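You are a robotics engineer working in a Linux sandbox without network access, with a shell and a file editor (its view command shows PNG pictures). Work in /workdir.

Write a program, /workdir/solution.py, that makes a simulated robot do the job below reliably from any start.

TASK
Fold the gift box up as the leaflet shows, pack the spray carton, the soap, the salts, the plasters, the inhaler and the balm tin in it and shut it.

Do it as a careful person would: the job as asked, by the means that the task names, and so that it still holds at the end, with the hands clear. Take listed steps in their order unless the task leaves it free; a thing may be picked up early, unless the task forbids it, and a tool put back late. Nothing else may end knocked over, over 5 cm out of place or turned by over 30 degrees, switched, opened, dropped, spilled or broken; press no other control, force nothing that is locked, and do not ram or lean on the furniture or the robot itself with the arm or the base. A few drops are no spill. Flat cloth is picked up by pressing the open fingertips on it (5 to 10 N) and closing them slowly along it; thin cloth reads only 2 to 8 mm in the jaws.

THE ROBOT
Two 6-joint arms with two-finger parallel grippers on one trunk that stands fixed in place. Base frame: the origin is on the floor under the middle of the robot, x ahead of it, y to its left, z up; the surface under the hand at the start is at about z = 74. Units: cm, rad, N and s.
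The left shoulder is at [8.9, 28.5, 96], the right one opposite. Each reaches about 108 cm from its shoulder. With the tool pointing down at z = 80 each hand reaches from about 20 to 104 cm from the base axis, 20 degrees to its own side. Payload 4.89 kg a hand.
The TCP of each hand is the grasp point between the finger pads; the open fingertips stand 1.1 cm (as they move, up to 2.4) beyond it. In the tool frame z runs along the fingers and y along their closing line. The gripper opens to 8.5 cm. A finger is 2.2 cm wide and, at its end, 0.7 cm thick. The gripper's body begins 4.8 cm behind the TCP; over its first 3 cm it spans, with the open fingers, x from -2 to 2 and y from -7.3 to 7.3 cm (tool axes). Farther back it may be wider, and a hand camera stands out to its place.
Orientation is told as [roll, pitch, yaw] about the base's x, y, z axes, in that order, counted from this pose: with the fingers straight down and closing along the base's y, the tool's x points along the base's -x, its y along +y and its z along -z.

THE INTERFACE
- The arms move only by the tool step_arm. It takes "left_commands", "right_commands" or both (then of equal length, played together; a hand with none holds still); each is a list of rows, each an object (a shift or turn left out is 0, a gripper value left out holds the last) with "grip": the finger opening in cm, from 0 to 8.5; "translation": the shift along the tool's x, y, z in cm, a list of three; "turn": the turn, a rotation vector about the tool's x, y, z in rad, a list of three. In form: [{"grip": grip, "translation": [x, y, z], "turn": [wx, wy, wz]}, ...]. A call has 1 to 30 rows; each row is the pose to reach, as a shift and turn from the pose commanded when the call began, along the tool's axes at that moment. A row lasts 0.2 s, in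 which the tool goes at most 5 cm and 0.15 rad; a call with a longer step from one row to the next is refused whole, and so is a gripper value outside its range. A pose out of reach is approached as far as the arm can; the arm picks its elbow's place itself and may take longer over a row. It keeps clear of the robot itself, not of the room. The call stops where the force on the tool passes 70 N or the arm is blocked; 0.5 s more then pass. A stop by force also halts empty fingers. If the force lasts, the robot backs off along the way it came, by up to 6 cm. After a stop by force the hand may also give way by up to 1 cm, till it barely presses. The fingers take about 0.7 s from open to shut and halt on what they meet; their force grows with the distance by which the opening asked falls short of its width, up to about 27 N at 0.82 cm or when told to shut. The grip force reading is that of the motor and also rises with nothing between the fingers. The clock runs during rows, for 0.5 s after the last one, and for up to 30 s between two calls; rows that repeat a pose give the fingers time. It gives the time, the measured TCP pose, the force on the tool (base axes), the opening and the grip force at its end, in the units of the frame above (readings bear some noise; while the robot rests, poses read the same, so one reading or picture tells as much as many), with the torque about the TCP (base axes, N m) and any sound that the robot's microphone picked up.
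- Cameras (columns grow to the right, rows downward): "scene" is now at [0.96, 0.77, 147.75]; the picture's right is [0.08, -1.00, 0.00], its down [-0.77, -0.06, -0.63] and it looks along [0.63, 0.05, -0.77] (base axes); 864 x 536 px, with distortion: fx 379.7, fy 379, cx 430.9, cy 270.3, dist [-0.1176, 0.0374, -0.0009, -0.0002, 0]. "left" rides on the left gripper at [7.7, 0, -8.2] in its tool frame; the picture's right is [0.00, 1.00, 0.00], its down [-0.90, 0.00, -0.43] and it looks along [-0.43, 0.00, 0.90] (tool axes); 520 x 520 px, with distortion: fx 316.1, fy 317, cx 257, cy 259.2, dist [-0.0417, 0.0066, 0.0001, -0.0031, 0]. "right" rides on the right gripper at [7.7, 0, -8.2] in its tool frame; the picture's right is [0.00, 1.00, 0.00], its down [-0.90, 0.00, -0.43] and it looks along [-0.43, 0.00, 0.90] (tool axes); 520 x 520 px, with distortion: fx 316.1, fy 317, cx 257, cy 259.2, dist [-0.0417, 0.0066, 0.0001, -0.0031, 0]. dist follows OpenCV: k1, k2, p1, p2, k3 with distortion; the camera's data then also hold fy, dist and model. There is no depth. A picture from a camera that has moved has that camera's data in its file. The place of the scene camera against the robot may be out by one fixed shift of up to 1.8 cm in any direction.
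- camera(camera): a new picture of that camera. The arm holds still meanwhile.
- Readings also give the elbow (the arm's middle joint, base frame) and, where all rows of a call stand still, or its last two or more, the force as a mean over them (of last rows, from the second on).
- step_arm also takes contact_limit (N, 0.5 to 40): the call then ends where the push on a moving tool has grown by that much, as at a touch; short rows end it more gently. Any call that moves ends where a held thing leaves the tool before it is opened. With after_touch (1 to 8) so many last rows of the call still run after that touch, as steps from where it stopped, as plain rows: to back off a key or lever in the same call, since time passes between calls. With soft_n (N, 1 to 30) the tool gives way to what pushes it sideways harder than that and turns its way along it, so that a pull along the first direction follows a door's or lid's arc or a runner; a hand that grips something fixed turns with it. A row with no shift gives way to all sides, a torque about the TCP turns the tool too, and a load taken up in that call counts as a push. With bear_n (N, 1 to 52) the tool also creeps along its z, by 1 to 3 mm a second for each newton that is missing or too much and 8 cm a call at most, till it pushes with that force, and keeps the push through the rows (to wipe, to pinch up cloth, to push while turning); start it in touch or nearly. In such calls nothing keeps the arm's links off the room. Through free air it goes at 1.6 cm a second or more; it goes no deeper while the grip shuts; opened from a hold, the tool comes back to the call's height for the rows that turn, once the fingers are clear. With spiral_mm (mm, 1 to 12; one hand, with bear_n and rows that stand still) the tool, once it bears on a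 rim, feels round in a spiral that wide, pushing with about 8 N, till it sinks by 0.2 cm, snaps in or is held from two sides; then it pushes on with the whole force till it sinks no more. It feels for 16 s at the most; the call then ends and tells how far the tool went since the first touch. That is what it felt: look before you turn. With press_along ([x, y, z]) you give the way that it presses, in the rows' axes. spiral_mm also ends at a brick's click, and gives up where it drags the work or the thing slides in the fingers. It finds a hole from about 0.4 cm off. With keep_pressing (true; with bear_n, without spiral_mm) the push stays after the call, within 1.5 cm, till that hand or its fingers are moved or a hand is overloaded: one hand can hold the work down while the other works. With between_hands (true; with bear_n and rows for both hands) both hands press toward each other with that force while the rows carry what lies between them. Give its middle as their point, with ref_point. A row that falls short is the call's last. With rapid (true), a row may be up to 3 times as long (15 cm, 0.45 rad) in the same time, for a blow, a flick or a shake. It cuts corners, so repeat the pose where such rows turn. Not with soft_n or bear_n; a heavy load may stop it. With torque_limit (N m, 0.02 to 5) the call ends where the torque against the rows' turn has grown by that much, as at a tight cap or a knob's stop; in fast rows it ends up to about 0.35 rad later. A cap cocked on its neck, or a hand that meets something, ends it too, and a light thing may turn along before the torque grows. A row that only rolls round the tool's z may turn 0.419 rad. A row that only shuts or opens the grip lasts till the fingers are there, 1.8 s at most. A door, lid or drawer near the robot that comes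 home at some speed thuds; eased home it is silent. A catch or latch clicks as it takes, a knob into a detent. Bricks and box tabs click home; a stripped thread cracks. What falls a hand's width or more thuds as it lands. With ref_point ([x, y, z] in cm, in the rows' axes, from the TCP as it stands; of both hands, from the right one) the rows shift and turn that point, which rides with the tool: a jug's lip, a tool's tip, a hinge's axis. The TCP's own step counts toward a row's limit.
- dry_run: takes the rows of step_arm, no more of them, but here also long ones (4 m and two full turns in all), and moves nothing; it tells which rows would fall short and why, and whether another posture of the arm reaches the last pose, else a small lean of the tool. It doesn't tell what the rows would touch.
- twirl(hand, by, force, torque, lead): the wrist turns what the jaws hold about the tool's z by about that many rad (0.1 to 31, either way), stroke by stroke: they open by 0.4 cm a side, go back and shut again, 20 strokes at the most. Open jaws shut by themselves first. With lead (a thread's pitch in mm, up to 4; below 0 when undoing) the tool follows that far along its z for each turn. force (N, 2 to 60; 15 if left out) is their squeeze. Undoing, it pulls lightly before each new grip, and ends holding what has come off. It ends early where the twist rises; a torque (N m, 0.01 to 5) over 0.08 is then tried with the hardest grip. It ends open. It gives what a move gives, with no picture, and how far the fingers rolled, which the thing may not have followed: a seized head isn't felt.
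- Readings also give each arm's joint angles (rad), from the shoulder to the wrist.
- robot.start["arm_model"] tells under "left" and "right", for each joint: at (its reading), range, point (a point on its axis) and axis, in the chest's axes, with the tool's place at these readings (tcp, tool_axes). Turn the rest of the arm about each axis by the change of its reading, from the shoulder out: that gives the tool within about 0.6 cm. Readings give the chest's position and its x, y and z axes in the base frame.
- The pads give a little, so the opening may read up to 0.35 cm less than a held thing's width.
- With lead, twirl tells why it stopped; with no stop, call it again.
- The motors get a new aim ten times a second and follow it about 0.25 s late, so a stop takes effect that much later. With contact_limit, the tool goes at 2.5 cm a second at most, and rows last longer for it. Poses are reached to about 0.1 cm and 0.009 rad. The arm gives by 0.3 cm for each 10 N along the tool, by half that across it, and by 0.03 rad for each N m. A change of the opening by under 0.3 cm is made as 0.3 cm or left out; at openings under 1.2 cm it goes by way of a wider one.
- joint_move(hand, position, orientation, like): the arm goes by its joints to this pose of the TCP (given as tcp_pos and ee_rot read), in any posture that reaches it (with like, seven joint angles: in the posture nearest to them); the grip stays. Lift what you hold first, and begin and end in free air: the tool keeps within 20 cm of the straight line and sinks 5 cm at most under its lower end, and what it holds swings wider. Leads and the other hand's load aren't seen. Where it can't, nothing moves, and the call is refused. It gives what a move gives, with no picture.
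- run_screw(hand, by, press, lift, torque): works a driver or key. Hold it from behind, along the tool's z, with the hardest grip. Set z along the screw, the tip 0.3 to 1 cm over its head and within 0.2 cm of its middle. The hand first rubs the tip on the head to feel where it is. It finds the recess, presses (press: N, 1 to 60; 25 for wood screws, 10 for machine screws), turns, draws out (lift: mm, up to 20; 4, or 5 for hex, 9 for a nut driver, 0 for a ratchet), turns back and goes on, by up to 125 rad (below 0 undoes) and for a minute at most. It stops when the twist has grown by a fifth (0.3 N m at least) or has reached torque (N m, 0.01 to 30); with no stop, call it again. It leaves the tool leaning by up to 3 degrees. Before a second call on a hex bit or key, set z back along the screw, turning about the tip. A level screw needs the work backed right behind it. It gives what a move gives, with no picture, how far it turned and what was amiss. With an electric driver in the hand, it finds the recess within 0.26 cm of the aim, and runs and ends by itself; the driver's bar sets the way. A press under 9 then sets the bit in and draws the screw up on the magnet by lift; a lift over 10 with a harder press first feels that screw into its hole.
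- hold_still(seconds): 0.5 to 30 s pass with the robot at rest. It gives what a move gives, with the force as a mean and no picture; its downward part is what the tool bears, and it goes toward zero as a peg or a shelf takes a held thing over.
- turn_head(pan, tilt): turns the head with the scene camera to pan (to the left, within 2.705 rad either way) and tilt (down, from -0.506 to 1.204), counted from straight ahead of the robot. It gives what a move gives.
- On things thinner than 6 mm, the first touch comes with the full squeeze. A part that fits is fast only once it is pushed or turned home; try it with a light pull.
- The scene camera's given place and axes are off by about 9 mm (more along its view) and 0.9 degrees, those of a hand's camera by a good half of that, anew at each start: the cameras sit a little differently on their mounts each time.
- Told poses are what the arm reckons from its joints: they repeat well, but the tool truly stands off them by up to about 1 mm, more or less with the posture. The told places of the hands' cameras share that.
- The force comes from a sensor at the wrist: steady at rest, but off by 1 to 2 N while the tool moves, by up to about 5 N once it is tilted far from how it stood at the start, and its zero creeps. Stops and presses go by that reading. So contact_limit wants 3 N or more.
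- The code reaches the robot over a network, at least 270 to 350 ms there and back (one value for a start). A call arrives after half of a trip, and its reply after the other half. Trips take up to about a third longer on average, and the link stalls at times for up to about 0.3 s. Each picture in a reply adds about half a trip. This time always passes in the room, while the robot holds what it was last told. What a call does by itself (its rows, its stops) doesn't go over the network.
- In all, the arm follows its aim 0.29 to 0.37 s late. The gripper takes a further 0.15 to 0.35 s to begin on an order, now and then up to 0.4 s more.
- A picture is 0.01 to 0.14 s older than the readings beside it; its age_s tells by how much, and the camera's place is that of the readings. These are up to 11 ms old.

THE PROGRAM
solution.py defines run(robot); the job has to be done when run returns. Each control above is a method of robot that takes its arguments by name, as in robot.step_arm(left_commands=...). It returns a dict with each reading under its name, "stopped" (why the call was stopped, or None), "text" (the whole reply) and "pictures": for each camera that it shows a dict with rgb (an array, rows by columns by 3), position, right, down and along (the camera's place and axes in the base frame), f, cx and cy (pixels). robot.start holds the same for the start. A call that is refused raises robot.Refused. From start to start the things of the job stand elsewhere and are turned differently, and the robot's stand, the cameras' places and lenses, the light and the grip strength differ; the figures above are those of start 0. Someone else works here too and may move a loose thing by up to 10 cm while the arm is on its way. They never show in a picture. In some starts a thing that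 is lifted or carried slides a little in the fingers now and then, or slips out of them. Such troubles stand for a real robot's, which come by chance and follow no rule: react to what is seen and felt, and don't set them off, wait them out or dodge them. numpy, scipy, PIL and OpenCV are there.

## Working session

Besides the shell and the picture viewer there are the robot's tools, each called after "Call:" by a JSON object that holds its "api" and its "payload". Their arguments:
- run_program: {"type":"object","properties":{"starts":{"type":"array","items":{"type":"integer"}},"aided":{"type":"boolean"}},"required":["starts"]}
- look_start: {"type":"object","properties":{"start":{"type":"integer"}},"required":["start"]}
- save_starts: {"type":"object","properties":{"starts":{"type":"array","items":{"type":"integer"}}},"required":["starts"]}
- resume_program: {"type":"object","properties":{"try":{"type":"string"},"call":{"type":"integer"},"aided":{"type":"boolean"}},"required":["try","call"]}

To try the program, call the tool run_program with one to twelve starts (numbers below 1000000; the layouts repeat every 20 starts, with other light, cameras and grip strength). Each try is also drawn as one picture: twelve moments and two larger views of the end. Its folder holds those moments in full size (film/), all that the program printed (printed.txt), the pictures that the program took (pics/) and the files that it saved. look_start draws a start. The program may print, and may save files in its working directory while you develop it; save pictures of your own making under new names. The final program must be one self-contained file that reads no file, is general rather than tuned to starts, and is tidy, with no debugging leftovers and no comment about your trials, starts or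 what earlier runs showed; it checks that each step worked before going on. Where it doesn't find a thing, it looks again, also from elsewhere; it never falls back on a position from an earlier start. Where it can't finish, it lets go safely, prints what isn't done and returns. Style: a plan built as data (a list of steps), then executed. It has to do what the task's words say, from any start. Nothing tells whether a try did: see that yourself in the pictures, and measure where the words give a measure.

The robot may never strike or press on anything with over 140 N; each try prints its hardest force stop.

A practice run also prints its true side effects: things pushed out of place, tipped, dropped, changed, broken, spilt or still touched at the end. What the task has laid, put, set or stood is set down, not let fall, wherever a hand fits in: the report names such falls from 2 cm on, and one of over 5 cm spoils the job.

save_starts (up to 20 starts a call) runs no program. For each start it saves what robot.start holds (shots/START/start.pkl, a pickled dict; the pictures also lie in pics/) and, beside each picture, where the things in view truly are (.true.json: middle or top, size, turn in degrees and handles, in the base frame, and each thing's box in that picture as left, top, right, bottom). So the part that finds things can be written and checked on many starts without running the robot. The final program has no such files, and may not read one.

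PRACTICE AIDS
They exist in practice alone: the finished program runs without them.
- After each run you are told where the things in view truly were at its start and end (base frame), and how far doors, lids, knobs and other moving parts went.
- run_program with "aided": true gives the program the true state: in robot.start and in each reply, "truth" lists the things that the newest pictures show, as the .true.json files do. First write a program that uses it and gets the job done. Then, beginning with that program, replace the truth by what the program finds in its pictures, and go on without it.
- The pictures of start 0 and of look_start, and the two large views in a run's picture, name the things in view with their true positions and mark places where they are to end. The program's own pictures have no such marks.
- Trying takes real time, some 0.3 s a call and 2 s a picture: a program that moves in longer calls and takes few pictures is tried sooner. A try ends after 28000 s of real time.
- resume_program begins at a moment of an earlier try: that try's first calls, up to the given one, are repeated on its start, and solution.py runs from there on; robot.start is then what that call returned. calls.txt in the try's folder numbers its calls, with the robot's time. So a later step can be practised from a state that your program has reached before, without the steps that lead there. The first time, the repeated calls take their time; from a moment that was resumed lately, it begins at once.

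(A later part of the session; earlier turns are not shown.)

Call:
{"api": "run_program", "payload": {"starts": [13,14,15,17,18,19], "aided": true}}

```text
start 13: the program ran to its end; ended at 979 s after 402 calls; force stops 0; side effects: none; picture: runs/063_start13/film.png
truly, at the start (base frame, cm): gift box middle [59.9, -2.7, 74.1], turned 15.0 degrees; spray carton middle [73.8, 37.6, 75.6], turned 119.0 degrees; gift box inside top [59.9, -2.6, 74.3], turned 15.0 degrees; soap middle [85.3, 33.6, 75.0], turned 48.0 degrees; salts middle [61.2, -31.4, 75.1], turned -95.0 degrees; plasters middle [81.9, -28.3, 74.8], turned 45.0 degrees; inhaler middle [49.6, -31.0, 75.1], turned -116.0 degrees; balm tin middle [61.2, 32.1, 74.9], turned -145.0 degrees; gift box inner wall middle [63.9, -17.2, 74.1], turned to 0.0 degrees (shut 90.0, open 0.0); gift box wall top middle [63.2, -14.6, 74.1], turned to -0.0 degrees (shut 90.0, open 0.0); gift box left front ear middle [50.9, -15.3, 74.1], turned to -0.0 degrees (shut 90.0, open 0.0); gift box front wall middle [62.5, -12.0, 74.1], turned to -0.0 degrees (shut 90.0, open 0.0); gift box right lid wing middle [65.5, 18.4, 74.1], turned to 0.0 degrees (shut 90.0, open 0.0); gift box lid flap middle [52.7, 23.5, 74.1], turned to 0.0 degrees (shut 90.0, open 0.0); gift box lid middle [55.0, 15.2, 74.1], turned to 0.0 degrees (shut 90.0, open 0.0); gift box right back ear middle [69.0, 9.6, 74.1], turned to 0.0 degrees (shut 90.0, open 0.0)
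truly, at the end (base frame, cm): gift box middle [60.6, -2.8, 74.1], turned 14.0 degrees; spray carton middle [57.7, 0.3, 75.9], turned -165.0 degrees; gift box inside top [60.5, -2.6, 74.3], turned 14.0 degrees; soap middle [59.6, -3.5, 75.3], turned 14.0 degrees; salts middle [64.1, 1.3, 75.4], turned -75.0 degrees; plasters middle [65.9, -2.9, 75.1], turned 14.0 degrees; inhaler middle [59.2, -7.3, 75.4], turned 15.0 degrees; balm tin middle [54.7, -4.8, 75.2], turned -130.0 degrees; yellow sample bottle middle [50.6, -50.0, 77.5], turned -105.0 degrees; purple sample bottle middle [61.6, -49.0, 77.5], turned -78.0 degrees; red sample bottle middle [55.6, -57.0, 77.5], turned -87.0 degrees; green sample bottle middle [67.6, -58.0, 77.5], turned -96.0 degrees; gift box left front ear middle [55.8, -11.1, 76.6], turned to 89.6 degrees (shut 90.0, open 0.0); gift box wall top middle [62.3, -9.4, 79.0], turned to 80.6 degrees (shut 90.0, open 0.0); gift box back wall middle [58.8, 4.3, 76.6], turned to 87.6 degrees (shut 90.0, open 0.0); blue sample bottle middle [49.6, -64.0, 77.5], turned -69.0 degrees
truly, parts that move: gift box inner wall turns from 90 (shut) to 0 (open) degrees: 0 at the start, -0.2 to 109.1 on the way, 98.4 at the end; gift box wall top turns from 90 (shut) to 0 (open) degrees: -0 at the start, -0.5 to 98 on the way, 80.6 at the end; gift box left front ear turns from 90 (shut) to 0 (open) degrees: -0 at the start, -17.4 to 145.1 on the way, 89.6 at the end; gift box front wall turns from 90 (shut) to 0 (open) degrees: -0 at the start, -0 to 91.6 on the way, 89.5 at the end; gift box right lid wing turns from 90 (shut) to 0 (open) degrees: 0 at the start, 0 to 172 on the way, 99.9 at the end; gift box lid flap turns from 90 (shut) to 0 (open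) degrees: 0 at the start, 0 to 99.2 on the way, 84.4 at the end; gift box lid turns from 90 (shut) to 0 (open) degrees: 0 at the start, -0.1 to 95.2 on the way, 95.2 at the end; gift box right back ear turns from 90 (shut) to 0 (open) degrees: 0 at the start, -20.9 to 146.2 on the way, 86.9 at the end

start 14: the program ran to its end; ended at 1005 s after 414 calls; force stops 0; side effects: none; picture: runs/063_start14/film.png
truly, at the start (base frame, cm): gift box middle [47.4, -7.6, 74.1], turned -169.0 degrees; spray carton middle [42.0, 22.5, 75.6], turned -38.0 degrees; gift box inside top [47.4, -7.7, 74.3], turned -169.0 degrees; soap middle [62.7, 23.9, 75.0], turned -180.0 degrees; salts middle [62.2, -43.6, 75.1], turned -131.0 degrees; plasters middle [69.7, -37.3, 74.8], turned -59.0 degrees; inhaler middle [37.2, -39.6, 75.1], turned -100.0 degrees; balm tin middle [39.5, 30.9, 74.9], turned 22.0 degrees; gift box left front ear middle [57.2, 4.4, 74.1], turned to -0.0 degrees (shut 90.0, open 0.0); gift box inner wall middle [44.4, 7.1, 74.1], turned to -0.0 degrees (shut 90.0, open 0.0); gift box wall top middle [44.9, 4.5, 74.1], turned to -0.0 degrees (shut 90.0, open 0.0); gift box front wall middle [45.5, 1.8, 74.1], turned to -0.0 degrees (shut 90.0, open 0.0); gift box lid middle [51.1, -25.8, 74.1], turned to -0.0 degrees (shut 90.0, open 0.0); gift box left side middle [59.2, -5.2, 74.1], turned to 0.0 degrees (shut 90.0, open 0.0); gift box lid flap middle [52.8, -34.3, 74.1], turned to 0.0 degrees (shut 90.0, open 0.0); gift box left lid wing middle [61.9, -23.9, 74.1], turned to 0.0 degrees (shut 90.0, open 0.0)
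truly, at the end (base frame, cm): gift box middle [46.8, -7.9, 74.1], turned -168.0 degrees; gift box inside top [46.9, -8.0, 74.3], turned -168.0 degrees; yellow sample bottle middle [40.6, -60.0, 77.5], turned -105.0 degrees; purple sample bottle middle [51.6, -59.0, 77.5], turned -78.0 degrees; red sample bottle middle [45.6, -67.0, 77.5], turned -87.0 degrees; gift box wall top middle [45.4, -1.2, 79.0], turned to 81.5 degrees (shut 90.0, open 0.0); gift box right back ear middle [41.4, -16.0, 76.6], turned to 89.7 degrees (shut 90.0, open 0.0); gift box front wall middle [45.3, -0.9, 76.6], turned to 89.5 degrees (shut 90.0, open 0.0); gift box inner wall middle [45.5, -1.5, 76.7], turned to 97.5 degrees (shut 90.0, open 0.0); gift box back wall middle [48.3, -15.0, 76.6], turned to 87.6 degrees (shut 90.0, open 0.0); gift box lid flap middle [45.6, -2.0, 76.3], turned to 84.4 degrees (shut 90.0, open 0.0); wooden tray middle [50.0, 51.8, 75.5], turned -90.0 degrees; green sample bottle middle [57.6, -68.0, 77.5], turned -96.0 degrees; gift box right lid wing middle [38.2, -10.2, 76.8], turned to 98.4 degrees (shut 90.0, open 0.0); blue sample bottle middle [39.6, -74.0, 77.5], turned -69.0 degrees; gift box right side middle [37.4, -9.9, 76.6], turned to 89.7 degrees (shut 90.0, open 0.0)
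truly, parts that move: gift box left front ear turns from 90 (shut) to 0 (open) degrees: -0 at the start, -19 to 146.1 on the way, 89.6 at the end; gift box inner wall turns from 90 (shut) to 0 (open) degrees: -0 at the start, -0.2 to 109.7 on the way, 97.5 at the end; gift box wall top turns from 90 (shut) to 0 (open) degrees: -0 at the start, -0.5 to 98.1 on the way, 81.5 at the end; gift box front wall turns from 90 (shut) to 0 (open) degrees: -0 at the start, -0 to 90.7 on the way, 89.5 at the end; gift box lid turns from 90 (shut) to 0 (open) degrees: -0 at the start, -0.2 to 95.3 on the way, 95.2 at the end; gift box left side turns from 90 (shut) to 0 (open) degrees: 0 at the start, 0 to 142.8 on the way, 89.7 at the end; gift box lid flap turns from 90 (shut) to 0 (open) degrees: 0 at the start, 0 to 98.8 on the way, 84.4 at the end; gift box left lid wing turns from 90 (shut) to 0 (open) degrees: 0 at the start, 0 to 171.7 on the way, 99.8 at the end

start 15: the program ran to its end; ended at 1018 s after 415 calls; force stops 0; side effects: none; picture: runs/063_start15/film.png
truly, at the start (base frame, cm): gift box middle [58.5, 8.1, 74.1], turned 163.0 degrees; spray carton middle [52.6, 33.6, 75.6], turned -45.0 degrees; gift box inside top [58.4, 7.9, 74.3], turned 163.0 degrees; soap middle [71.3, 31.3, 75.0], turned -88.0 degrees; salts middle [60.4, -27.2, 75.1], turned 60.0 degrees; plasters middle [74.3, -36.4, 74.8], turned 72.0 degrees; inhaler middle [49.7, -29.3, 75.1], turned 124.0 degrees; balm tin middle [66.6, 39.2, 74.9], turned 56.0 degrees; gift box inner wall middle [63.0, 22.4, 74.1], turned to -0.0 degrees (shut 90.0, open 0.0); gift box wall top middle [62.2, 19.8, 74.1], turned to -0.0 degrees (shut 90.0, open 0.0);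 gift box lid flap middle [50.3, -17.9, 74.1], turned to 0.0 degrees (shut 90.0, open 0.0); gift box lid middle [52.9, -9.7, 74.1], turned to -0.0 degrees (shut 90.0, open 0.0); gift box front wall middle [61.4, 17.2, 74.1], turned to -0.0 degrees (shut 90.0, open 0.0); gift box left front ear middle [72.9, 13.8, 74.1], turned to -0.0 degrees (shut 90.0, open 0.0); gift box left lid wing middle [63.3, -13.3, 74.1], turned to 0.0 degrees (shut 90.0, open 0.0); gift box right lid wing middle [42.3, -6.7, 74.1], turned to 0.0 degrees (shut 90.0, open 0.0)
truly, at the end (base frame, cm): gift box middle [59.0, 8.0, 74.1], turned 164.0 degrees; gift box inside top [58.9, 7.8, 74.3], turned 164.0 degrees; yellow sample bottle middle [50.6, -50.0, 77.5], turned -105.0 degrees; wooden tray middle [60.0, 61.8, 75.5], turned -90.0 degrees; purple sample bottle middle [61.6, -49.0, 77.5], turned -78.0 degrees; gift box right front ear middle [54.5, 16.5, 76.6], turned to 89.6 degrees (shut 90.0, open 0.0); gift box wall top middle [60.9, 14.6, 79.0], turned to 81.0 degrees (shut 90.0, open 0.0); gift box back wall middle [56.9, 1.0, 76.6], turned to 87.6 degrees (shut 90.0, open 0.0); gift box front wall middle [61.0, 14.9, 76.6], turned to 89.5 degrees (shut 90.0, open 0.0); gift box inner wall middle [60.8, 14.2, 76.7], turned to 98.1 degrees (shut 90.0, open 0.0); gift box lid flap middle [60.7, 13.8, 76.3], turned to 84.4 degrees (shut 90.0, open 0.0); red sample bottle middle [55.6, -57.0, 77.5], turned -87.0 degrees; gift box right side middle [49.7, 10.7, 76.6], turned to 89.7 degrees (shut 90.0, open 0.0); gift box right lid wing middle [50.3, 10.0, 76.8], turned to 98.5 degrees (shut 90.0, open 0.0); gift box lid middle [58.8, 7.3, 78.6], turned to 95.2 degrees (shut 90.0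, open 0.0); gift box left lid wing middle [67.4, 5.0, 76.8], turned to 100.1 degrees (shut 90.0, open 0.0)
truly, parts that move: gift box inner wall turns from 90 (shut) to 0 (open) degrees: -0 at the start, -0.1 to 109.7 on the way, 98.1 at the end; gift box wall top turns from 90 (shut) to 0 (open) degrees: -0 at the start, -0.4 to 97.9 on the way, 81 at the end; gift box lid flap turns from 90 (shut) to 0 (open) degrees: 0 at the start, 0 to 98.3 on the way, 84.4 at the end; gift box lid turns from 90 (shut) to 0 (open) degrees: -0 at the start, -0.2 to 95.2 on the way, 95.2 at the end; gift box front wall turns from 90 (shut) to 0 (open) degrees: -0 at the start, -0 to 91.7 on the way, 89.5 at the end; gift box left front ear turns from 90 (shut) to 0 (open) degrees: -0 at the start, -19.5 to 145.1 on the way, 89.6 at the end; gift box left lid wing turns from 90 (shut) to 0 (open) degrees: 0 at the start, 0 to 172 on the way, 100.1 at the end; gift box right lid wing turns from 90 (shut) to 0 (open) degrees: 0 at the start, 0 to 169 on the way, 98.5 at the end

start 17: the program ran to its end; ended at 1089 s after 440 calls; force stops 0; side effects: none; picture: runs/063_start17/film.png
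truly, at the start (base frame, cm): gift box middle [54.7, -16.0, 74.1], turned -157.0 degrees; spray carton middle [43.6, 5.3, 75.6], turned -65.0 degrees; gift box inside top [54.8, -16.1, 74.3], turned -157.0 degrees; soap middle [47.0, 18.3, 75.0], turned -67.0 degrees; salts middle [63.9, -52.8, 75.1], turned 130.0 degrees; plasters middle [73.2, -48.0, 74.8], turned -129.0 degrees; inhaler middle [44.7, -52.5, 75.1], turned 139.0 degrees; balm tin middle [75.5, 22.5, 74.9], turned -76.0 degrees; gift box right lid wing middle [52.1, -37.7, 74.1], turned to 0.0 degrees (shut 90.0, open 0.0); gift box right back ear middle [47.4, -29.5, 74.1], turned to 0.0 degrees (shut 90.0, open 0.0); yellow sample bottle middle [50.6, -65.0, 77.5], turned -105.0 degrees; gift box lid flap middle [65.5, -41.0, 74.1], turned to 0.0 degrees (shut 90.0, open 0.0); gift box lid middle [62.1, -33.1, 74.1], turned to -0.0 degrees (shut 90.0, open 0.0); purple sample bottle middle [61.6, -64.0, 77.5], turned -78.0 degrees; gift box back wall middle [58.5, -24.8, 74.1], turned to -0.0 degrees (shut 90.0, open 0.0); gift box left front ear middle [61.9, -2.3, 74.1], turned to -0.0 degrees (shut 90.0, open 0.0)
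truly, at the end (base frame, cm): gift box middle [55.3, -16.0, 74.1], turned -156.0 degrees; gift box inside top [55.4, -16.2, 74.3], turned -156.0 degrees; yellow sample bottle middle [50.6, -65.0, 77.5], turned -105.0 degrees; purple sample bottle middle [61.6, -64.0, 77.5], turned -78.0 degrees; red sample bottle middle [55.6, -72.0, 77.5], turned -87.0 degrees; gift box right back ear middle [51.7, -25.1, 76.6], turned to 89.6 degrees (shut 90.0, open 0.0); gift box wall top middle [52.6, -9.7, 79.0], turned to 81.2 degrees (shut 90.0, open 0.0); gift box front wall middle [52.4, -9.4, 76.6], turned to 89.5 degrees (shut 90.0, open 0.0); gift box inner wall middle [52.7, -10.1, 76.7], turned to 97.9 degrees (shut 90.0, open 0.0); gift box back wall middle [58.3, -22.7, 76.6], turned to 87.6 degrees (shut 90.0, open 0.0); blue sample bottle middle [49.6, -79.0, 77.5], turned -69.0 degrees; gift box lid flap middle [52.9, -10.5, 76.3], turned to 84.4 degrees (shut 90.0, open 0.0); green sample bottle middle [67.6, -73.0, 77.5], turned -96.0 degrees; gift box right lid wing middle [47.4, -20.1, 76.8], turned to 98.3 degrees (shut 90.0, open 0.0); gift box right side middle [46.5, -19.9, 76.6], turned to 89.7 degrees (shut 90.0, open 0.0); gift box lid middle [55.6, -16.7, 78.6], turned to 95.2 degrees (shut 90.0, open 0.0)
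truly, parts that move: gift box right lid wing turns from 90 (shut) to 0 (open) degrees: 0 at the start, 0 to 169.5 on the way, 98.3 at the end; gift box right back ear turns from 90 (shut) to 0 (open) degrees: 0 at the start, -23.4 to 145.1 on the way, 89.6 at the end; gift box lid flap turns from 90 (shut) to 0 (open) degrees: 0 at the start, 0 to 99.7 on the way, 84.4 at the end; gift box lid turns from 90 (shut) to 0 (open) degrees: -0 at the start, -0.2 to 95.3 on the way, 95.2 at the end; gift box back wall turns from 90 (shut) to 0 (open) degrees: -0 at the start, -0.2 to 87.6 on the way, 87.6 at the end; gift box left front ear turns from 90 (shut) to 0 (open) degrees: -0 at the start, -18.5 to 144.1 on the way, 89.6 at the end; gift box front wall turns from 90 (shut) to 0 (open) degrees: -0 at the start, -0 to 91.3 on the way, 89.5 at the end; gift box wall top turns from 90 (shut) to 0 (open) degrees: -0 at the start, -0.3 to 97.9 on the way, 81.2 at the end
make room round the blank: it has slipped out of the fingers
the spray carton is not in the fingers
pack the inhaler: it has slipped out of the fingers
the inhaler is not in the fingers
pack the plasters: it has slipped out of the fingers
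the plasters is not in the fingers

start 18: the program ran to its end; ended at 1011 s after 419 calls; force stops 0; side effects: none; picture: runs/063_start18/film.png
truly, at the start (base frame, cm): gift box middle [67.2, 1.6, 74.1], turned -175.0 degrees; spray carton middle [66.2, 28.4, 75.6], turned -95.0 degrees; gift box inside top [67.2, 1.4, 74.3], turned -175.0 degrees; soap middle [75.7, 25.1, 75.0], turned -99.0 degrees; salts middle [90.9, -30.2, 75.1], turned 168.0 degrees; plasters middle [72.1, -46.7, 74.8], turned 132.0 degrees; inhaler middle [56.4, -41.3, 75.1], turned -106.0 degrees; balm tin middle [88.0, 33.1, 74.9], turned -128.0 degrees; gift box lid flap middle [69.4, -25.5, 74.1], turned to 0.0 degrees (shut 90.0, open 0.0); gift box right lid wing middle [57.7, -18.1, 74.1], turned to 0.0 degrees (shut 90.0, open 0.0); gift box lid middle [68.7, -16.9, 74.1], turned to -0.0 degrees (shut 90.0, open 0.0); gift box right front ear middle [54.4, 10.3, 74.1], turned to -0.0 degrees (shut 90.0, open 0.0); gift box inner wall middle [65.9, 16.6, 74.1], turned to -0.0 degrees (shut 90.0, open 0.0); gift box wall top middle [66.2, 13.9, 74.1], turned to -0.0 degrees (shut 90.0, open 0.0); purple sample bottle middle [71.6, -54.0, 77.5], turned -78.0 degrees; gift box front wall middle [66.4, 11.2, 74.1], turned to -0.0 degrees (shut 90.0, open 0.0)
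truly, at the end (base frame, cm): gift box middle [67.7, 1.7, 74.1], turned -175.0 degrees; gift box inside top [67.7, 1.5, 74.3], turned -175.0 degrees; yellow sample bottle middle [60.6, -55.0, 77.5], turned -105.0 degrees; purple sample bottle middle [71.6, -54.0, 77.5], turned -78.0 degrees; wooden tray middle [70.0, 56.8, 75.5], turned -90.0 degrees; gift box wall top middle [67.1, 8.5, 79.0], turned to 82.3 degrees (shut 90.0, open 0.0); gift box front wall middle [67.1, 8.8, 76.6], turned to 89.5 degrees (shut 90.0, open 0.0); gift box inner wall middle [67.2, 8.2, 76.7], turned to 98.2 degrees (shut 90.0, open 0.0); gift box back wall middle [68.4, -5.6, 76.6], turned to 87.6 degrees (shut 90.0, open 0.0); gift box lid flap middle [67.2, 7.7, 76.4], turned to 83.4 degrees (shut 90.0, open 0.0); red sample bottle middle [65.6, -62.0, 77.5], turned -87.0 degrees; gift box lid middle [67.8, 1.0, 78.7], turned to 94.7 degrees (shut 90.0, open 0.0); gift box right lid wing middle [58.9, 0.4, 76.9], turned to 98.9 degrees (shut 90.0, open 0.0); gift box right side middle [58.1, 0.8, 76.6], turned to 89.6 degrees (shut 90.0, open 0.0); green sample bottle middle [77.6, -63.0, 77.5], turned -96.0 degrees; blue sample bottle middle [59.6, -69.0, 77.5], turned -69.0 degrees
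truly, parts that move: gift box lid flap turns from 90 (shut) to 0 (open) degrees: 0 at the start, 0 to 99.9 on the way, 83.4 at the end; gift box right lid wing turns from 90 (shut) to 0 (open) degrees: 0 at the start, 0 to 169.7 on the way, 98.9 at the end; gift box lid turns from 90 (shut) to 0 (open) degrees: -0 at the start, -0.2 to 94.7 on the way, 94.7 at the end; gift box right front ear turns from 90 (shut) to 0 (open) degrees: -0 at the start, -24 to 141.3 on the way, 89.6 at the end; gift box inner wall turns from 90 (shut) to 0 (open) degrees: -0 at the start, -0 to 109.9 on the way, 98.2 at the end; gift box wall top turns from 90 (shut) to 0 (open) degrees: -0 at the start, -0.2 to 98.4 on the way, 82.3 at the end; gift box front wall turns from 90 (shut) to 0 (open) degrees: -0 at the start, -0 to 91.7 on the way, 89.5 at the end; gift box left lid wing turns from 90 (shut) to 0 (open) degrees: 0 at the start, 0 to 171.4 on the way, 99.7 at the end
pack the balm tin: the fingers have not closed on the middle of the balm tin

start 19: the program ran to its end; ended at 1182 s after 482 calls; force stops 0; side effects: none; picture: runs/063_start19/film.png
truly, at the start (base frame, cm): gift box middle [51.8, -1.6, 74.1], turned 18.0 degrees; spray carton middle [49.5, 32.3, 75.6], turned 177.0 degrees; gift box inside top [51.8, -1.5, 74.3], turned 18.0 degrees; soap middle [63.6, 20.2, 75.0], turned -66.0 degrees; salts middle [67.4, -25.1, 75.1], turned 74.0 degrees; plasters middle [57.6, -24.3, 74.8], turned 159.0 degrees; inhaler middle [46.8, -44.0, 75.1], turned -49.0 degrees; balm tin middle [67.2, 13.1, 74.9], turned 170.0 degrees; gift box right lid wing middle [56.5, 19.8, 74.1], turned to 0.0 degrees (shut 90.0, open 0.0); gift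 box inner wall middle [56.5, -15.9, 74.1], turned to 0.0 degrees (shut 90.0, open 0.0); gift box right back ear middle [60.4, 11.2, 74.1], turned to 0.0 degrees (shut 90.0, open 0.0); gift box wall top middle [55.6, -13.3, 74.1], turned to -0.0 degrees (shut 90.0, open 0.0); box leaflet middle [83.3, -12.8, 87.3], turned -91.0 degrees; gift box front wall middle [54.8, -10.7, 74.1], turned to -0.0 degrees (shut 90.0, open 0.0); wooden tray middle [55.0, 51.8, 75.5], turned -90.0 degrees; gift box left front ear middle [43.4, -14.6, 74.1], turned to -0.0 degrees (shut 90.0, open 0.0)
truly, at the end (base frame, cm): gift box middle [52.5, -1.4, 74.1], turned 17.0 degrees; spray carton middle [49.8, 1.8, 75.9], turned -162.0 degrees; gift box inside top [52.5, -1.3, 74.3], turned 17.0 degrees; soap middle [51.5, -2.0, 75.3], turned -163.0 degrees; salts middle [55.8, 2.9, 75.4], turned 107.0 degrees; plasters middle [57.7, -1.3, 75.1], turned -163.0 degrees; inhaler middle [51.4, -5.9, 75.4], turned 17.0 degrees; balm tin middle [46.8, -3.6, 75.2], turned -173.0 degrees; wooden tray middle [55.0, 51.8, 75.5], turned -90.0 degrees; yellow sample bottle middle [45.6, -60.0, 77.5], turned -105.0 degrees; gift box left front ear middle [48.0, -9.9, 76.6], turned to 89.6 degrees (shut 90.0, open 0.0); purple sample bottle middle [56.6, -59.0, 77.5], turned -78.0 degrees; gift box wall top middle [54.5, -8.0, 79.0], turned to 81.4 degrees (shut 90.0, open 0.0); gift box back wall middle [50.4, 5.5, 76.6], turned to 87.6 degrees (shut 90.0, open 0.0); gift box right back ear middle [57.2, 7.1, 76.6], turned to 89.7 degrees (shut 90.0, open 0.0); gift box front wall middle [54.6, -8.3, 76.6], turned to 89.5 degrees (shut 90.0, open 0.0)
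truly, parts that move: gift box right lid wing turns from 90 (shut) to 0 (open) degrees: 0 at the start, 0 to 172 on the way, 99.9 at the end; gift box inner wall turns from 90 (shut) to 0 (open) degrees: 0 at the start, -0.2 to 109.6 on the way, 97.9 at the end; gift box right back ear turns from 90 (shut) to 0 (open) degrees: 0 at the start, -24.2 to 144.1 on the way, 89.7 at the end; gift box wall top turns from 90 (shut) to 0 (open) degrees: -0 at the start, -0.5 to 97.6 on the way, 81.4 at the end; gift box front wall turns from 90 (shut) to 0 (open) degrees: -0 at the start, -0 to 90.8 on the way, 89.5 at the end; gift box left front ear turns from 90 (shut) to 0 (open) degrees: -0 at the start, -17.6 to 145.7 on the way, 89.6 at the end; gift box lid turns from 90 (shut) to 0 (open) degrees: 0 at the start, -0.3 to 95.2 on the way, 95.2 at the end; gift box lid flap turns from 90 (shut) to 0 (open) degrees: 0 at the start, 0 to 100.8 on the way, 84.1 at the end
pack the spray carton: it has slipped out of the fingers
the spray carton is not in the fingers
```

```bash
cd /workdir/dev; cp -r src src_bak8; ./sm 6; cat src/z_dev.py
```

```text
== 063_start13
  table 73.98 err -0.06 -0.17 0.3  
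  angles 86 86 87 87 90 86 86 85 51 sq4 105 101 54 39 89 91 72 | last 24@375
== 063_start14
  table 74.02 err 0.05 0.05 -0.2  [
  21@335 pic 346 LOST 16 44 err 0.01 0.19 -0.4 wt 88/81
  angles 85 85 87 87 89 89 85 87 49 sq4 101 100 52 38 89 91 72 | last 24@388
== 063_start15
  table 73.99 err -0.13 0.15 0.4  [
  13@186 pic 188 ok 81 3 err -0.00 0.39 0.6
  angles 83 85 86 87 89 89 85 84 51 sq6 sq6 101 99 51 38 88 92 72 | last 24@389
== 063_start17
  table 74.04 err 0.16 -0.12 -0.3  
  2@22 stop 32 stopped in row 15 (left hand): the held thing left the tool; the commanded pose is now the 
  2@22 !! make room round the blank: it has slipped out of the fingers 
  2@22 !! the spray carton is not in the fingers 
  20@320 stop 331 stopped in row 10 (right hand): the held thing left the tool; the commanded pose is now th 
  20@320 !! pack the inhaler: it has slipped out of the fingers 
  20@320 !! the inhaler is not in the fingers 
  21@351 stop 361 stopped in row 5 (right hand): the held thing left the tool; the commanded pose is now the 
  21@351 !! pack the plasters: it has slipped out of the fingers 
  21@351 !! the plasters is not in the fingers 
  angles 86 85 88 87 86 88 85 87 48 sq4 100 99 53 39 89 91 86 | last 24@414
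== 063_start18
  table 74.00 err 0.03 -0.05 0.3  [
  17@260 pic 281 ok 164 32 err 0.44 -0.04 0.2 wt 86/81 fs 94/89 | bw=35
  19@297 !! pack the balm tin: the fingers have not closed on the middle of the balm tin 
  angles 85 84 87 87 86 89 84 86 50 sq5 101 100 51 35 89 91 86 | last 24@393
== 063_start19
  table 73.96 err -0.06 -0.01 -0.0 
  23@424 stop 435 stopped in row 9 (left hand): the held thing left the tool; the commanded pose is now the 
  23@424 !! pack the spray carton: it has slipped out of the fingers 
  23@424 !! the spray carton is not in the fingers 
  angles 84 87 85 88 90 88 86 85 51 sq6 sq4 101 99 53 38 89 91 72 | last 24@455


# ---- dev hooks
import pickle, base64, zlib, time, builtins
RESUME = None
STOP_AFTER = None
TRUE_LIFT = False
#@CONFIG
np.set_printoptions(suppress=True, precision=2, linewidth=200)
def log(*a):
    with open('log.txt', 'a') as f: builtins.print(*a, file=f)
def print(*a):
    log('!!', *a); builtins.print(*a)
D = type('D', (), dict(listed=False, letting=False, calls=0, truth={}, job=None, pic=None))
_call = Arms.call
def call(self, control, **arguments):
    reply = _call(self, control, **arguments)
    D.calls += 1
    if control == 'camera':
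        D.truth = {t['name']: t for t in reply.get('truth', [])}; D.pic = D.calls
        with open('looks.pkl', 'ab') as f:
            pickle.dump(dict(call=D.calls, camera=arguments['camera'], truth=D.truth, state=dump(D.job, False), pose={h: self.pose(h) for h in HANDS}, w={h: self.opening(h) for h in HANDS}), f)
    if control == 'dry_run' and ('short' in reply['text'] or TRUE_LIFT): log('   dry', reply['text'][:110])
    if reply.get('stopped') and 'contact_limit' not in arguments: log('   stop', D.calls, reply['stopped'][:90])
    for l in reply['text'].splitlines():
        if l.startswith('heard'): log('  ', D.calls, l)
    return reply
Arms.call = call
_play = Arms.play
def play(self, ways, *a, **k):
    r = _play(self, ways, *a, **k)
    for h in ways:
        (p, A), (q, B) = self.pose(h), self.aim[h]; d = np.linalg.norm(p - q); w = np.degrees(np.linalg.norm(Rotation.from_matrix(A.T @ B).as_rotvec()))
        if (d > 1.2 or w > 4) and not D.letting or 'out of reach' in self.reading['text']: log('   off', D.calls, h, '%.1f cm %.1f deg' % (d, w), self.force(h), (p - q), [l[:300] for l in self.reading['text'].splitlines() if not re.match('t:|left_|right_|chest|head', l)], vec(*self.reading[h + '_joint angles']))
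    return r
Arms.play = play
_let_up = Job.let_up
def let_up(self, hand):
    D.letting = True
    try: _let_up(self, hand)
    finally: D.letting = False
Job.let_up = let_up
_recover = recover
def recover(job):
    D.letting = True
    try: _recover(job)
    finally: D.letting = False
_seat = Load.offset
def offset(self, view, place, axes):
    r = _seat(self, view, place, axes); t = D.truth.get(self.thing.name)
    log('   seat', D.pic, self.thing.name[:5], '%.2f' % r, *(((vec(*t['centre']) - place) @ axes - (0, 0, self.depth), 'tilt', t.get('tilt')) if t else ())); return r
Load.offset = offset
_is_in = Thing.is_in
def is_in(self, view):
    r = _is_in(self, view); t = D.truth.get(self.name); px = view.project(self.top())[None]
    log('   placed', D.pic, self.name[:5], r, '%.2f %.2f' % tuple(view.sample(m, px).mean() for m in (KINDS[self.name].colour(view) | view.glare, view.card)), *(((vec(*t['centre']) - self.middle()) @ D.job.box.axes(), 'tilt', t.get('tilt')) if t else ())); return r
Thing.is_in = is_in
_lift = lift_edge
def lift_edge(job, hand, edge):
    go, F = job.arms.go, []
    def spy(*a, **k):
        r = go(*a, **k); f = job.arms.force(hand) @ job.box.axes(); p = job.box.local(job.arms.tip(hand))
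        F.append('%.0f/%.0f@%.2f,%.2f' % (f @ edge.outward, f[2], (p - vec(*edge.hinge, 0)) @ edge.outward - FINGER, p[2]))
        if TRUE_LIFT and len(F) > 5: job.arms.call('camera', camera=hand); F[-1] += '(%s)' % ' '.join('%.0f' % true_box(job).angles.get(n, np.nan) for n in (SPRUNG if edge.name in SPRUNG else [edge.name]))
        return r
    job.arms.go = spy
    try: _lift(job, hand, edge); F.pop()
    finally:
        del job.arms.go; log('   lift', F[1].split(',')[1] if len(F) > 1 else '', *F[4:])
_squeeze = squeeze_wall
def squeeze_wall(job, z):
    def st():
        if TRUE_LIFT:
            job.arms.call('camera', camera=job.front_hand); log('   wall', *['%.0f' % true_box(job).angles.get(n, np.nan) for n in SPRUNG], job.arms.force(job.front_hand) @ job.box.axes())
    wait, W = job.arms.wait, []
    def spy(s): wait(s); W.append('%.2f/%.0f' % (job.arms.opening(job.front_hand), job.arms.force(job.front_hand)[2]))
    job.arms.wait = spy
    try: st(); r = _squeeze(job, z); st()
    finally: del job.arms.wait; log('   squeeze', z, *W)
    return r
def true_box(job):
    T = D.truth
    if 'gift box' not in T: return None
    c = T['gift box']['centre']; y = []; angles = {}
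    for n, t in T.items():
        if n[9:] in ('front wall', 'wall top', 'inner wall', 'back wall', 'lid', 'lid flap'): y.append(math.degrees(math.atan(t['axis'][1] / t['axis'][0])))
        if n[9:] in ('left side', 'right side'): y.append(math.degrees(math.atan(-t['axis'][0] / t['axis'][1])))
        if 'now' in t:
            far = 'left' if job.box.lid_side < 0 else 'right'
            m = n[9:].replace('lid flap', 'flap').replace('lid wing', 'wing').replace(far, 'far').replace(other_hand(far), 'near')
            angles[m] = t['now']
    return Box(c[0], c[1], np.mean(y) if y else wrap(T['gift box']['yaw'], 180), job.box.lid_side, 74.0, angles)
def short(n): return ''.join(w[0] for w in n.split()) if ' ' in n else n
def box_error(job):
    t = true_box(job)
    if t is None: return 'no truth'
    e = t.local(vec(job.box.x, job.box.y, 74))
    off = ' '.join('%s %.0f/%.0f' % (short(n), job.box.angles.get(n, 0), a) for n, a in t.angles.items() if abs(a - job.box.angles.get(n, 0)) > 3.5)
    return 'err %.2f %.2f %.1f %s' % (e[0], e[1], job.box.yaw - t.yaw, off)
_follow = Job.follow_box
def follow(self, view):
    ok = _follow(self, view); e = Edges(self.box, view, 0.2)
    log('   pic', D.pic, 'ok' if ok else 'LOST', e.found, e.missing, box_error(self), *['| %s=%.0f' % (short(n), self.box.angles[n]) for n in self.unsure])
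    t = true_box(self)
    if t and len(self.packed) == 6 and not D.listed:
        D.listed = True
        log('   in box', *['%s %s %.0f t%s' % (n[:4], t.local(vec(*D.truth[n]['centre'])), wrap(D.truth[n].get('yaw', 0) - t.yaw, 90), D.truth[n].get('tilt')) for n in KINDS if n in D.truth])
    return ok
Job.follow_box = follow
def dump(job, full=True):
    s = dict(box=job.box and vars(job.box).copy(), cameras={k: (c.mount.copy(), c.wood.copy()) for k, c in job.cameras.items()},
             things={k: vars(t).copy() for k, t in job.things.items()}, packed=set(job.packed), seen=set(job.seen), holds=dict(job.holds), unsure=job.unsure, calls=D.calls, clicks=job.arms.clicks)
    if full and job.site:
        s['site'] = {k: (v.astype(np.float16) if k == 'behind_edge' else v) for k, v in vars(job.site).items() if k != 'grid'}
        s['aim'] = dict(job.arms.aim)
    return s
def restore(job, s):
    job.box = Box(**s['box']); job.things = {k: Thing(**t) for k, t in s['things'].items()}; job.packed = s['packed']; job.holds = s['holds']; job.seen = s.get('seen', set()); job.unsure = s.get('unsure', ())
    for k, (m, w) in s['cameras'].items(): job.cameras[k].mount, job.cameras[k].wood = m, w
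    if 'site' in s:
        job.site = Site.__new__(Site); vars(job.site).update(s['site']); job.site.grid = Grid((15, -90), (115, 90), 0.35, job.site.table)
        job.site.behind_edge = job.site.behind_edge.astype(float); job.arms.aim = s['aim']
    D.calls = s['calls']; job.arms.clicks = s['clicks']
_init = Job.__init__
def init(self, robot):
    _init(self, robot); D.job = self
    if RESUME: restore(self, pickle.loads(zlib.decompress(base64.b64decode(RESUME[1]))))
Job.__init__ = init
_attempt = attempt
def attempt(job, step):
    k = PLAN.index(step)
    if RESUME and k < RESUME[0] or STOP_AFTER is not None and k > STOP_AFTER: return True
    with open('state%02d.z' % k, 'wb') as f: f.write(zlib.compress(pickle.dumps(dump(job))))
    log('%d %s: call %d t %.0f' % (k, step.title, D.calls, job.arms.reading['t']))
    ok = _attempt(job, step)
    if k == 0 and ok:
        log('   table %.2f' % job.box.table, box_error(job), *[c.mount for c in job.cameras.values()], sorted(set(KINDS) - set(job.things)))
    with open('state%02d.z' % (k + 1), 'wb') as f: f.write(zlib.compress(pickle.dumps(dump(job))))
    return ok
```

View /workdir/runs/063_start17/film.png

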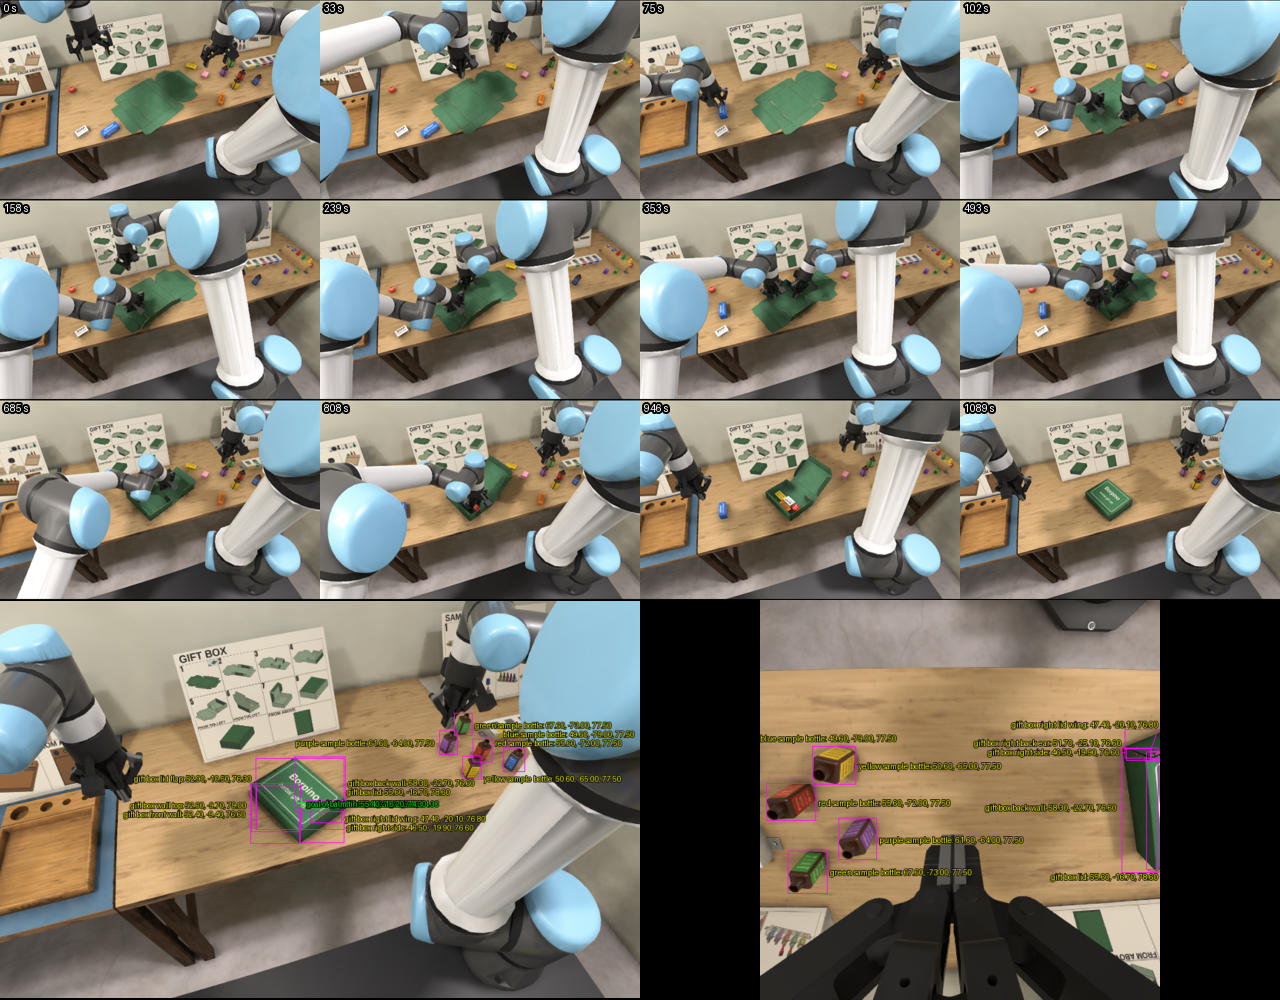

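```bash
cd /workdir/runs/063_start17; ls; sed -n '/^2 make/,/^3 /p;/^20 /,/^22 /p' log.txt | cut -c1-220; sed -n '30,34p;329,333p;359,363p' calls.txt | cut -c1-250
```

```text
calls.txt
film
film.png
log.txt
looks.pkl
pics
printed.txt
solution.py
state00.z
state01.z
state02.z
state03.z
state04.z
state05.z
state06.z
state07.z
state08.z
state09.z
state10.z
state11.z
state12.z
state13.z
state14.z
state15.z
state16.z
state17.z
state18.z
state19.z
state20.z
state21.z
state22.z
state23.z
state24.z
state25.z
2 make room round the blank: call 22 t 50
   seat 30 spray 0.00 [ 0.11 -0.07 -0.02] tilt 0
   stop 32 stopped in row 15 (left hand): the held thing left the tool; the commanded pose is now the
!! make room round the blank: it has slipped out of the fingers
!! the spray carton is not in the fingers
3 fold the near side up: call 36 t 80
20 pack the inhaler: call 320 t 812
   seat 329 inhal 0.00 [ 0.07 -0.04  0.05] tilt 0
   stop 331 stopped in row 10 (right hand): the held thing left the tool; the commanded pose is now th
!! pack the inhaler: it has slipped out of the fingers
!! the inhaler is not in the fingers
   seat 343 inhal 0.00 [-0.    0.03  0.14] tilt 0
   pic 346 ok 92 8 err 0.05 -0.07 -0.1 wt 86/81
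   seat 346 inhal 0.05 [-0.   -0.    0.14] tilt 0
   placed 351 inhal True 0.92 0.02 [ 0.1   0.08 -0.04] tilt 0
21 pack the plasters: call 351 t 876
   seat 359 plast 0.06 [ 0.06 -0.02  0.03] tilt 0
   stop 361 stopped in row 5 (right hand): the held thing left the tool; the commanded pose is now the
!! pack the plasters: it has slipped out of the fingers
!! the plasters is not in the fingers
   seat 373 plast 0.10 [ 0.12 -0.    0.01] tilt 0
   pic 376 ok 49 13 err -0.08 -0.17 -0.0 wt 86/81
   seat 376 plast 0.05 [ 0.13 -0.    0.02] tilt 1
   placed 381 plast True 0.90 0.00 [-0.04  0.05 -0.09] tilt 0
22 pack the salts: call 381 t 940
30 68.8 s camera
31 70.7 s step_arm
32 74.6 s step_arm
33 76.0 s step_arm
34 77.4 s hold_still
329 833.8 s camera
330 835.6 s step_arm
331 838.6 s step_arm
332 839.9 s step_arm
333 841.3 s hold_still
359 894.5 s camera
360 896.4 s step_arm
361 898.5 s step_arm
362 899.8 s step_arm
363 901.2 s hold_still
```

```bash
cd /workdir/dev; cat src/c_things.py; cat off.py
```

```text
# ---------------------------------------------------------------- the things to pack

@dataclass(frozen=True)
class Kind:
    size: tuple
    colour: object
    is_round: bool = False


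KINDS = {
    'spray carton': Kind((8.2, 3.3, 3.3), lambda v: (v.red < -0.1) & (v.blue > np.where(v.light > 0.2, 0.42, 0.59))),
    'soap': Kind((5.5, 3.6, 2.0), lambda v: v.white),
    'salts': Kind((4.5, 3.2, 2.2), lambda v: (v.red > -0.05) & (v.red < v.blue) & (v.blue > 0.2) & (v.blue < 0.53)),
    'plasters': Kind((6.0, 3.4, 1.7), lambda v: (v.red < 0.12) & (v.red > -0.3) & (v.blue < -0.35)),
    'inhaler': Kind((7.2, 2.2, 2.2), lambda v: (v.red > 0.15) & (v.blue < -0.2)),
    'balm tin': Kind((3.7, 3.7, 1.8), lambda v: (v.red > 0.36) & (v.blue > -0.1) & (v.blue < 0.34), True),
}


@dataclass
class Thing:
    """A thing as it rests: yaw is the way of its length, size its length, width and height."""
    name: str
    x: float
    y: float
    yaw: float
    floor: float
    size: tuple
    score: float = 0.0

    def middle(self):
        return vec(self.x, self.y, self.floor + self.size[2] / 2)

    def distance(self, other):
        return math.hypot(self.x - other.x, self.y - other.y)

    def painted(self):
        return solid(self.name, self.size, painted=True) @ turn(UP, self.yaw).T + self.middle()

    def blocks(self, points):
        local = (points - self.middle()) @ turn(UP, self.yaw)
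        return bool(np.any(np.all(abs(local[:, :2]) < np.divide(self.size[:2], 2), 1)
                           & (local[:, 2] < self.size[2] / 2 + 0.4)))

    def top(self):
        """Points that cover its top face."""
        a, b = np.meshgrid(*[np.linspace(-s / 2, s / 2, int(s / 0.2) + 2) for s in self.size[:2]])
        points = np.column_stack([a.ravel(), b.ravel(), np.full(a.size, self.size[2] / 2)])
        if KINDS[self.name].is_round:
            points = points[np.hypot(points[:, 0], points[:, 1]) < self.size[0] / 2 + 0.1]
        return points @ turn(UP, self.yaw).T + self.middle()

    def is_in(self, view):
        """Whether the view shows it at this place."""
        pixels = view.project(self.top())[None]
        own = KINDS[self.name].colour(view) | view.glare
        return view.sample(own, pixels).mean() > 0.3 and view.sample(view.card, pixels).mean() < 0.3


def solid(name, size, painted=False):
    """Corner points of a thing about its middle, or of its coloured part: of the tin that is only the lid."""
    if KINDS[name].is_round:
        ring = [(cos(a), sin(a)) for a in range(0, 360, 15)]
        if size[0] == size[1]:
            return np.array([(a, b, c) for a, b in ring for c in (0.05 if painted else -1, 1)]) * size / 2
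        return np.array([(a, c, b) for a, b in ring for c in (-1, 1)]) * size / 2
    return np.array([(a, b, c) for a in (-1, 1) for b in (-1, 1) for c in (-1, 1)]) * size / 2


def resting_sizes(name):
    """The sizes that a thing shows lying flat and lying on its narrow side."""
    a, b, c = KINDS[name].size
    return list(dict.fromkeys([(a, b, c), (a, c, b)]))


def blobs(view, name, scale, near=None):
    """Outlines of the patches that have a thing's colour and about its area, at scale pixels a cm."""
    colour = KINDS[name].colour(view)
    kernel = cv2.getStructuringElement(cv2.MORPH_ELLIPSE, (int(scale * 0.25) * 2 + 1,) * 2)
    a, b, c = KINDS[name].size
    for mask in (colour, colour | view.glare, ~(view.wood | view.card)):
        closed = cv2.morphologyEx(mask.astype(np.uint8), cv2.MORPH_CLOSE, kernel)
        closed = cv2.morphologyEx(closed, cv2.MORPH_OPEN, np.ones((3, 3), np.uint8))
        for contour in cv2.findContours(closed, cv2.RETR_LIST, cv2.CHAIN_APPROX_NONE)[0]:
            hull = cv2.convexHull(contour)
            area = cv2.contourArea(hull)
            if not 0.2 * b * c < area / scale ** 2 < 4 * a * b or area < 25:
                continue
            if near is not None and np.linalg.norm(hull[:, 0].mean(0) - near[0]) > near[1] * scale:
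                continue
            left, top, width, height = cv2.boundingRect(hull)
            if colour[top:top + height, left:left + width].sum() < 0.2 * area:
                continue
            ring = np.vstack([hull[:, 0], hull[:1, 0]]).astype(float)
            run = np.concatenate([[0], np.cumsum(np.linalg.norm(np.diff(ring, axis=0), axis=1))])
            stops = np.linspace(0, run[-1], 60, endpoint=False)
            yield np.column_stack([np.interp(stops, run, ring[:, 0]), np.interp(stops, run, ring[:, 1])])


def outside_by(outline, corners):
    """How far each outline point lies outside the hull of the corners, in pixels."""
    hull = corners[cv2.convexHull(corners.astype(np.float32), returnPoints=False)[:, 0]]
    sides = np.roll(hull, -1, 0) - hull
    normals = sides[:, ::-1] * (1, -1) / (np.linalg.norm(sides, axis=1, keepdims=True) + 1e-9)
    return np.max(outline @ normals.T - np.sum(hull * normals, 1), 1)


def fit_outline(view, outline, corners_at, start, sigma):
    """Fit a solid's pose to an outline; gives the pose and the share of the outline and area that agree."""
    scale = view.focal[0] / np.linalg.norm(corners_at(start).mean(0) - view.pose()[0])
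    noise = math.hypot(0.7, 0.06 * scale)
    values = start
    for slack in (3 * noise, noise):
        def residuals(x):
            gaps = outside_by(outline, view.project(corners_at(x)))
            return (gaps - np.clip(gaps.mean(), -1.3, 0.7)) / slack
        values = robust_fit(residuals, values, start, sigma, 5)
    agree = np.mean(1 / (1 + (residuals(values) / 1.8) ** 4))
    areas = [cv2.contourArea(cv2.convexHull(p.astype(np.float32))) for p in (outline, view.project(corners_at(values)))]
    return values, agree * min(1.0, 1.2 * min(areas) / max(areas))


def spot_thing(view, name, floor, near=None, sizes=None):
    """Matches of a thing in a view, the best first; with near = (point, radius), only those about there."""
    eye, axes = view.pose()
    aim = near[0] if near else view.on_level(eye + axes[:, 2], floor)
    scale = view.focal[0] / np.linalg.norm(aim - eye)
    matches = []
    for outline in blobs(view, name, scale, near and (view.project(aim), near[1])):
        middle = outline.mean(0)
        beside = outline + (outline - middle) / np.linalg.norm(outline - middle, axis=1, keepdims=True) * 0.7 * scale
        on_table = view.sample(view.wood | view.card | view.mat, beside[None]).mean()
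        if on_table < 0.3 or not view.shows(outline, 2).all():
            continue
        for size in sizes or [KINDS[name].size]:
            plan = view.on_level(eye + view.rays(outline), floor + 0.7 * size[2])[:, :2]
            (x, y), (a, b), yaw = cv2.minAreaRect(plan.astype(np.float32))
            if not 0.5 * size[0] < max(a, b) < 3 * size[0]:
                continue
            yaw += 0 if a > b else 90
            for first in (yaw, yaw + 90) if max(a, b) < 1.5 * min(a, b) else (yaw,):
                pose, score = fit_outline(view, outline, lambda p: Thing(name, *p, floor, size).painted(),
                                          vec(x, y, first), vec(1, 1, 20))
                score *= min(1.0, 0.6 + 0.45 * on_table) * (1.0 if size == KINDS[name].size else 0.92)
                matches.append(Thing(name, *pose, floor, size, score))
    distinct = []
    for thing in sorted(matches, key=lambda match: -match.score):
        if all(thing.distance(other) > 3 for other in distinct):
            distinct.append(thing)
    return distinct


import sys,pickle,json,time,glob,zlib
for f in sorted(glob.glob('/workdir/dev/src/[a-j]_*.py')): exec(compile(open(f).read(),f,'exec'))
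_z=open('/workdir/dev/src/z_dev.py').read(); exec(_z[_z.index('def true_box'):_z.index('_follow =')]); exec(_z[_z.index('def restore'):_z.index('_init =')])
from vis import load,sheet
np.set_printoptions(suppress=True,precision=2,linewidth=200)
D=type('D',(),dict(truth={},calls=0))
def rdir(r): return sorted(glob.glob('/workdir/runs/%s*'%r),key=len)[0]
def looks(r):
    out=[]
    with open(rdir(r)+'/looks.pkl','rb') as f:
        while True:
            try: out.append(pickle.load(f))
            except EOFError: break
    fs=sorted(glob.glob(rdir(r)+'/pics/*.png'),key=lambda f:int(f.split('/')[-1].split('_')[0]))[-len(out):]
    for l,f in zip(out,fs): assert l['camera'] in f; l['pic']=load(f)
    return out
def fake(state):
    j=Job.__new__(Job); j.cameras={'scene': Camera(1.5, 1.2), 'left': Camera(0.6, 0.6), 'right': Camera(0.6, 0.6)}; j.arms=type('A',(),{})(); j.site=None
    restore(j,state); return j
def state(r,k): return fake(pickle.loads(zlib.decompress(open(rdir(r)+'/state%02d.z'%k,'rb').read())))
def overlay(pic,view,box=None,edges=None,things=(),text='',s=1):
    im=cv2.resize((255*(pic['rgb']/255.)**0.8).astype(np.uint8),None,fx=s,fy=s,interpolation=cv2.INTER_CUBIC)
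    P=lambda p:np.round(((p+0.5)*s-0.5)*16).astype(np.int32)
    if box:
        for f in box.faces():
            q=view.project(np.vstack([np.linspace(a,b,8) for a,b in zip(f,np.roll(f,-1,0))]))
            for a,b in zip(q,q[1:]):
                if min(a.min(),b.min())>-900: cv2.line(im,P(a),P(b),(255,0,255),1,cv2.LINE_AA,4)
    if edges:
        for p in edges.target: cv2.circle(im,P(p),24,(255,255,0),-1,cv2.LINE_AA,4)
        for p in edges.missed if hasattr(edges,'missed') else (): cv2.circle(im,P(p),24,(255,0,0),-1,cv2.LINE_AA,4)
    for t in things:
        c=t if isinstance(t,np.ndarray) else t.painted()
        cv2.polylines(im,[P(cv2.convexHull(view.project(c).astype(np.float32))[:,0])],True,(0,255,255),1,cv2.LINE_AA,4)
    cv2.putText(im,text,(4,14),0,0.45,(255,255,255),1); return im
```

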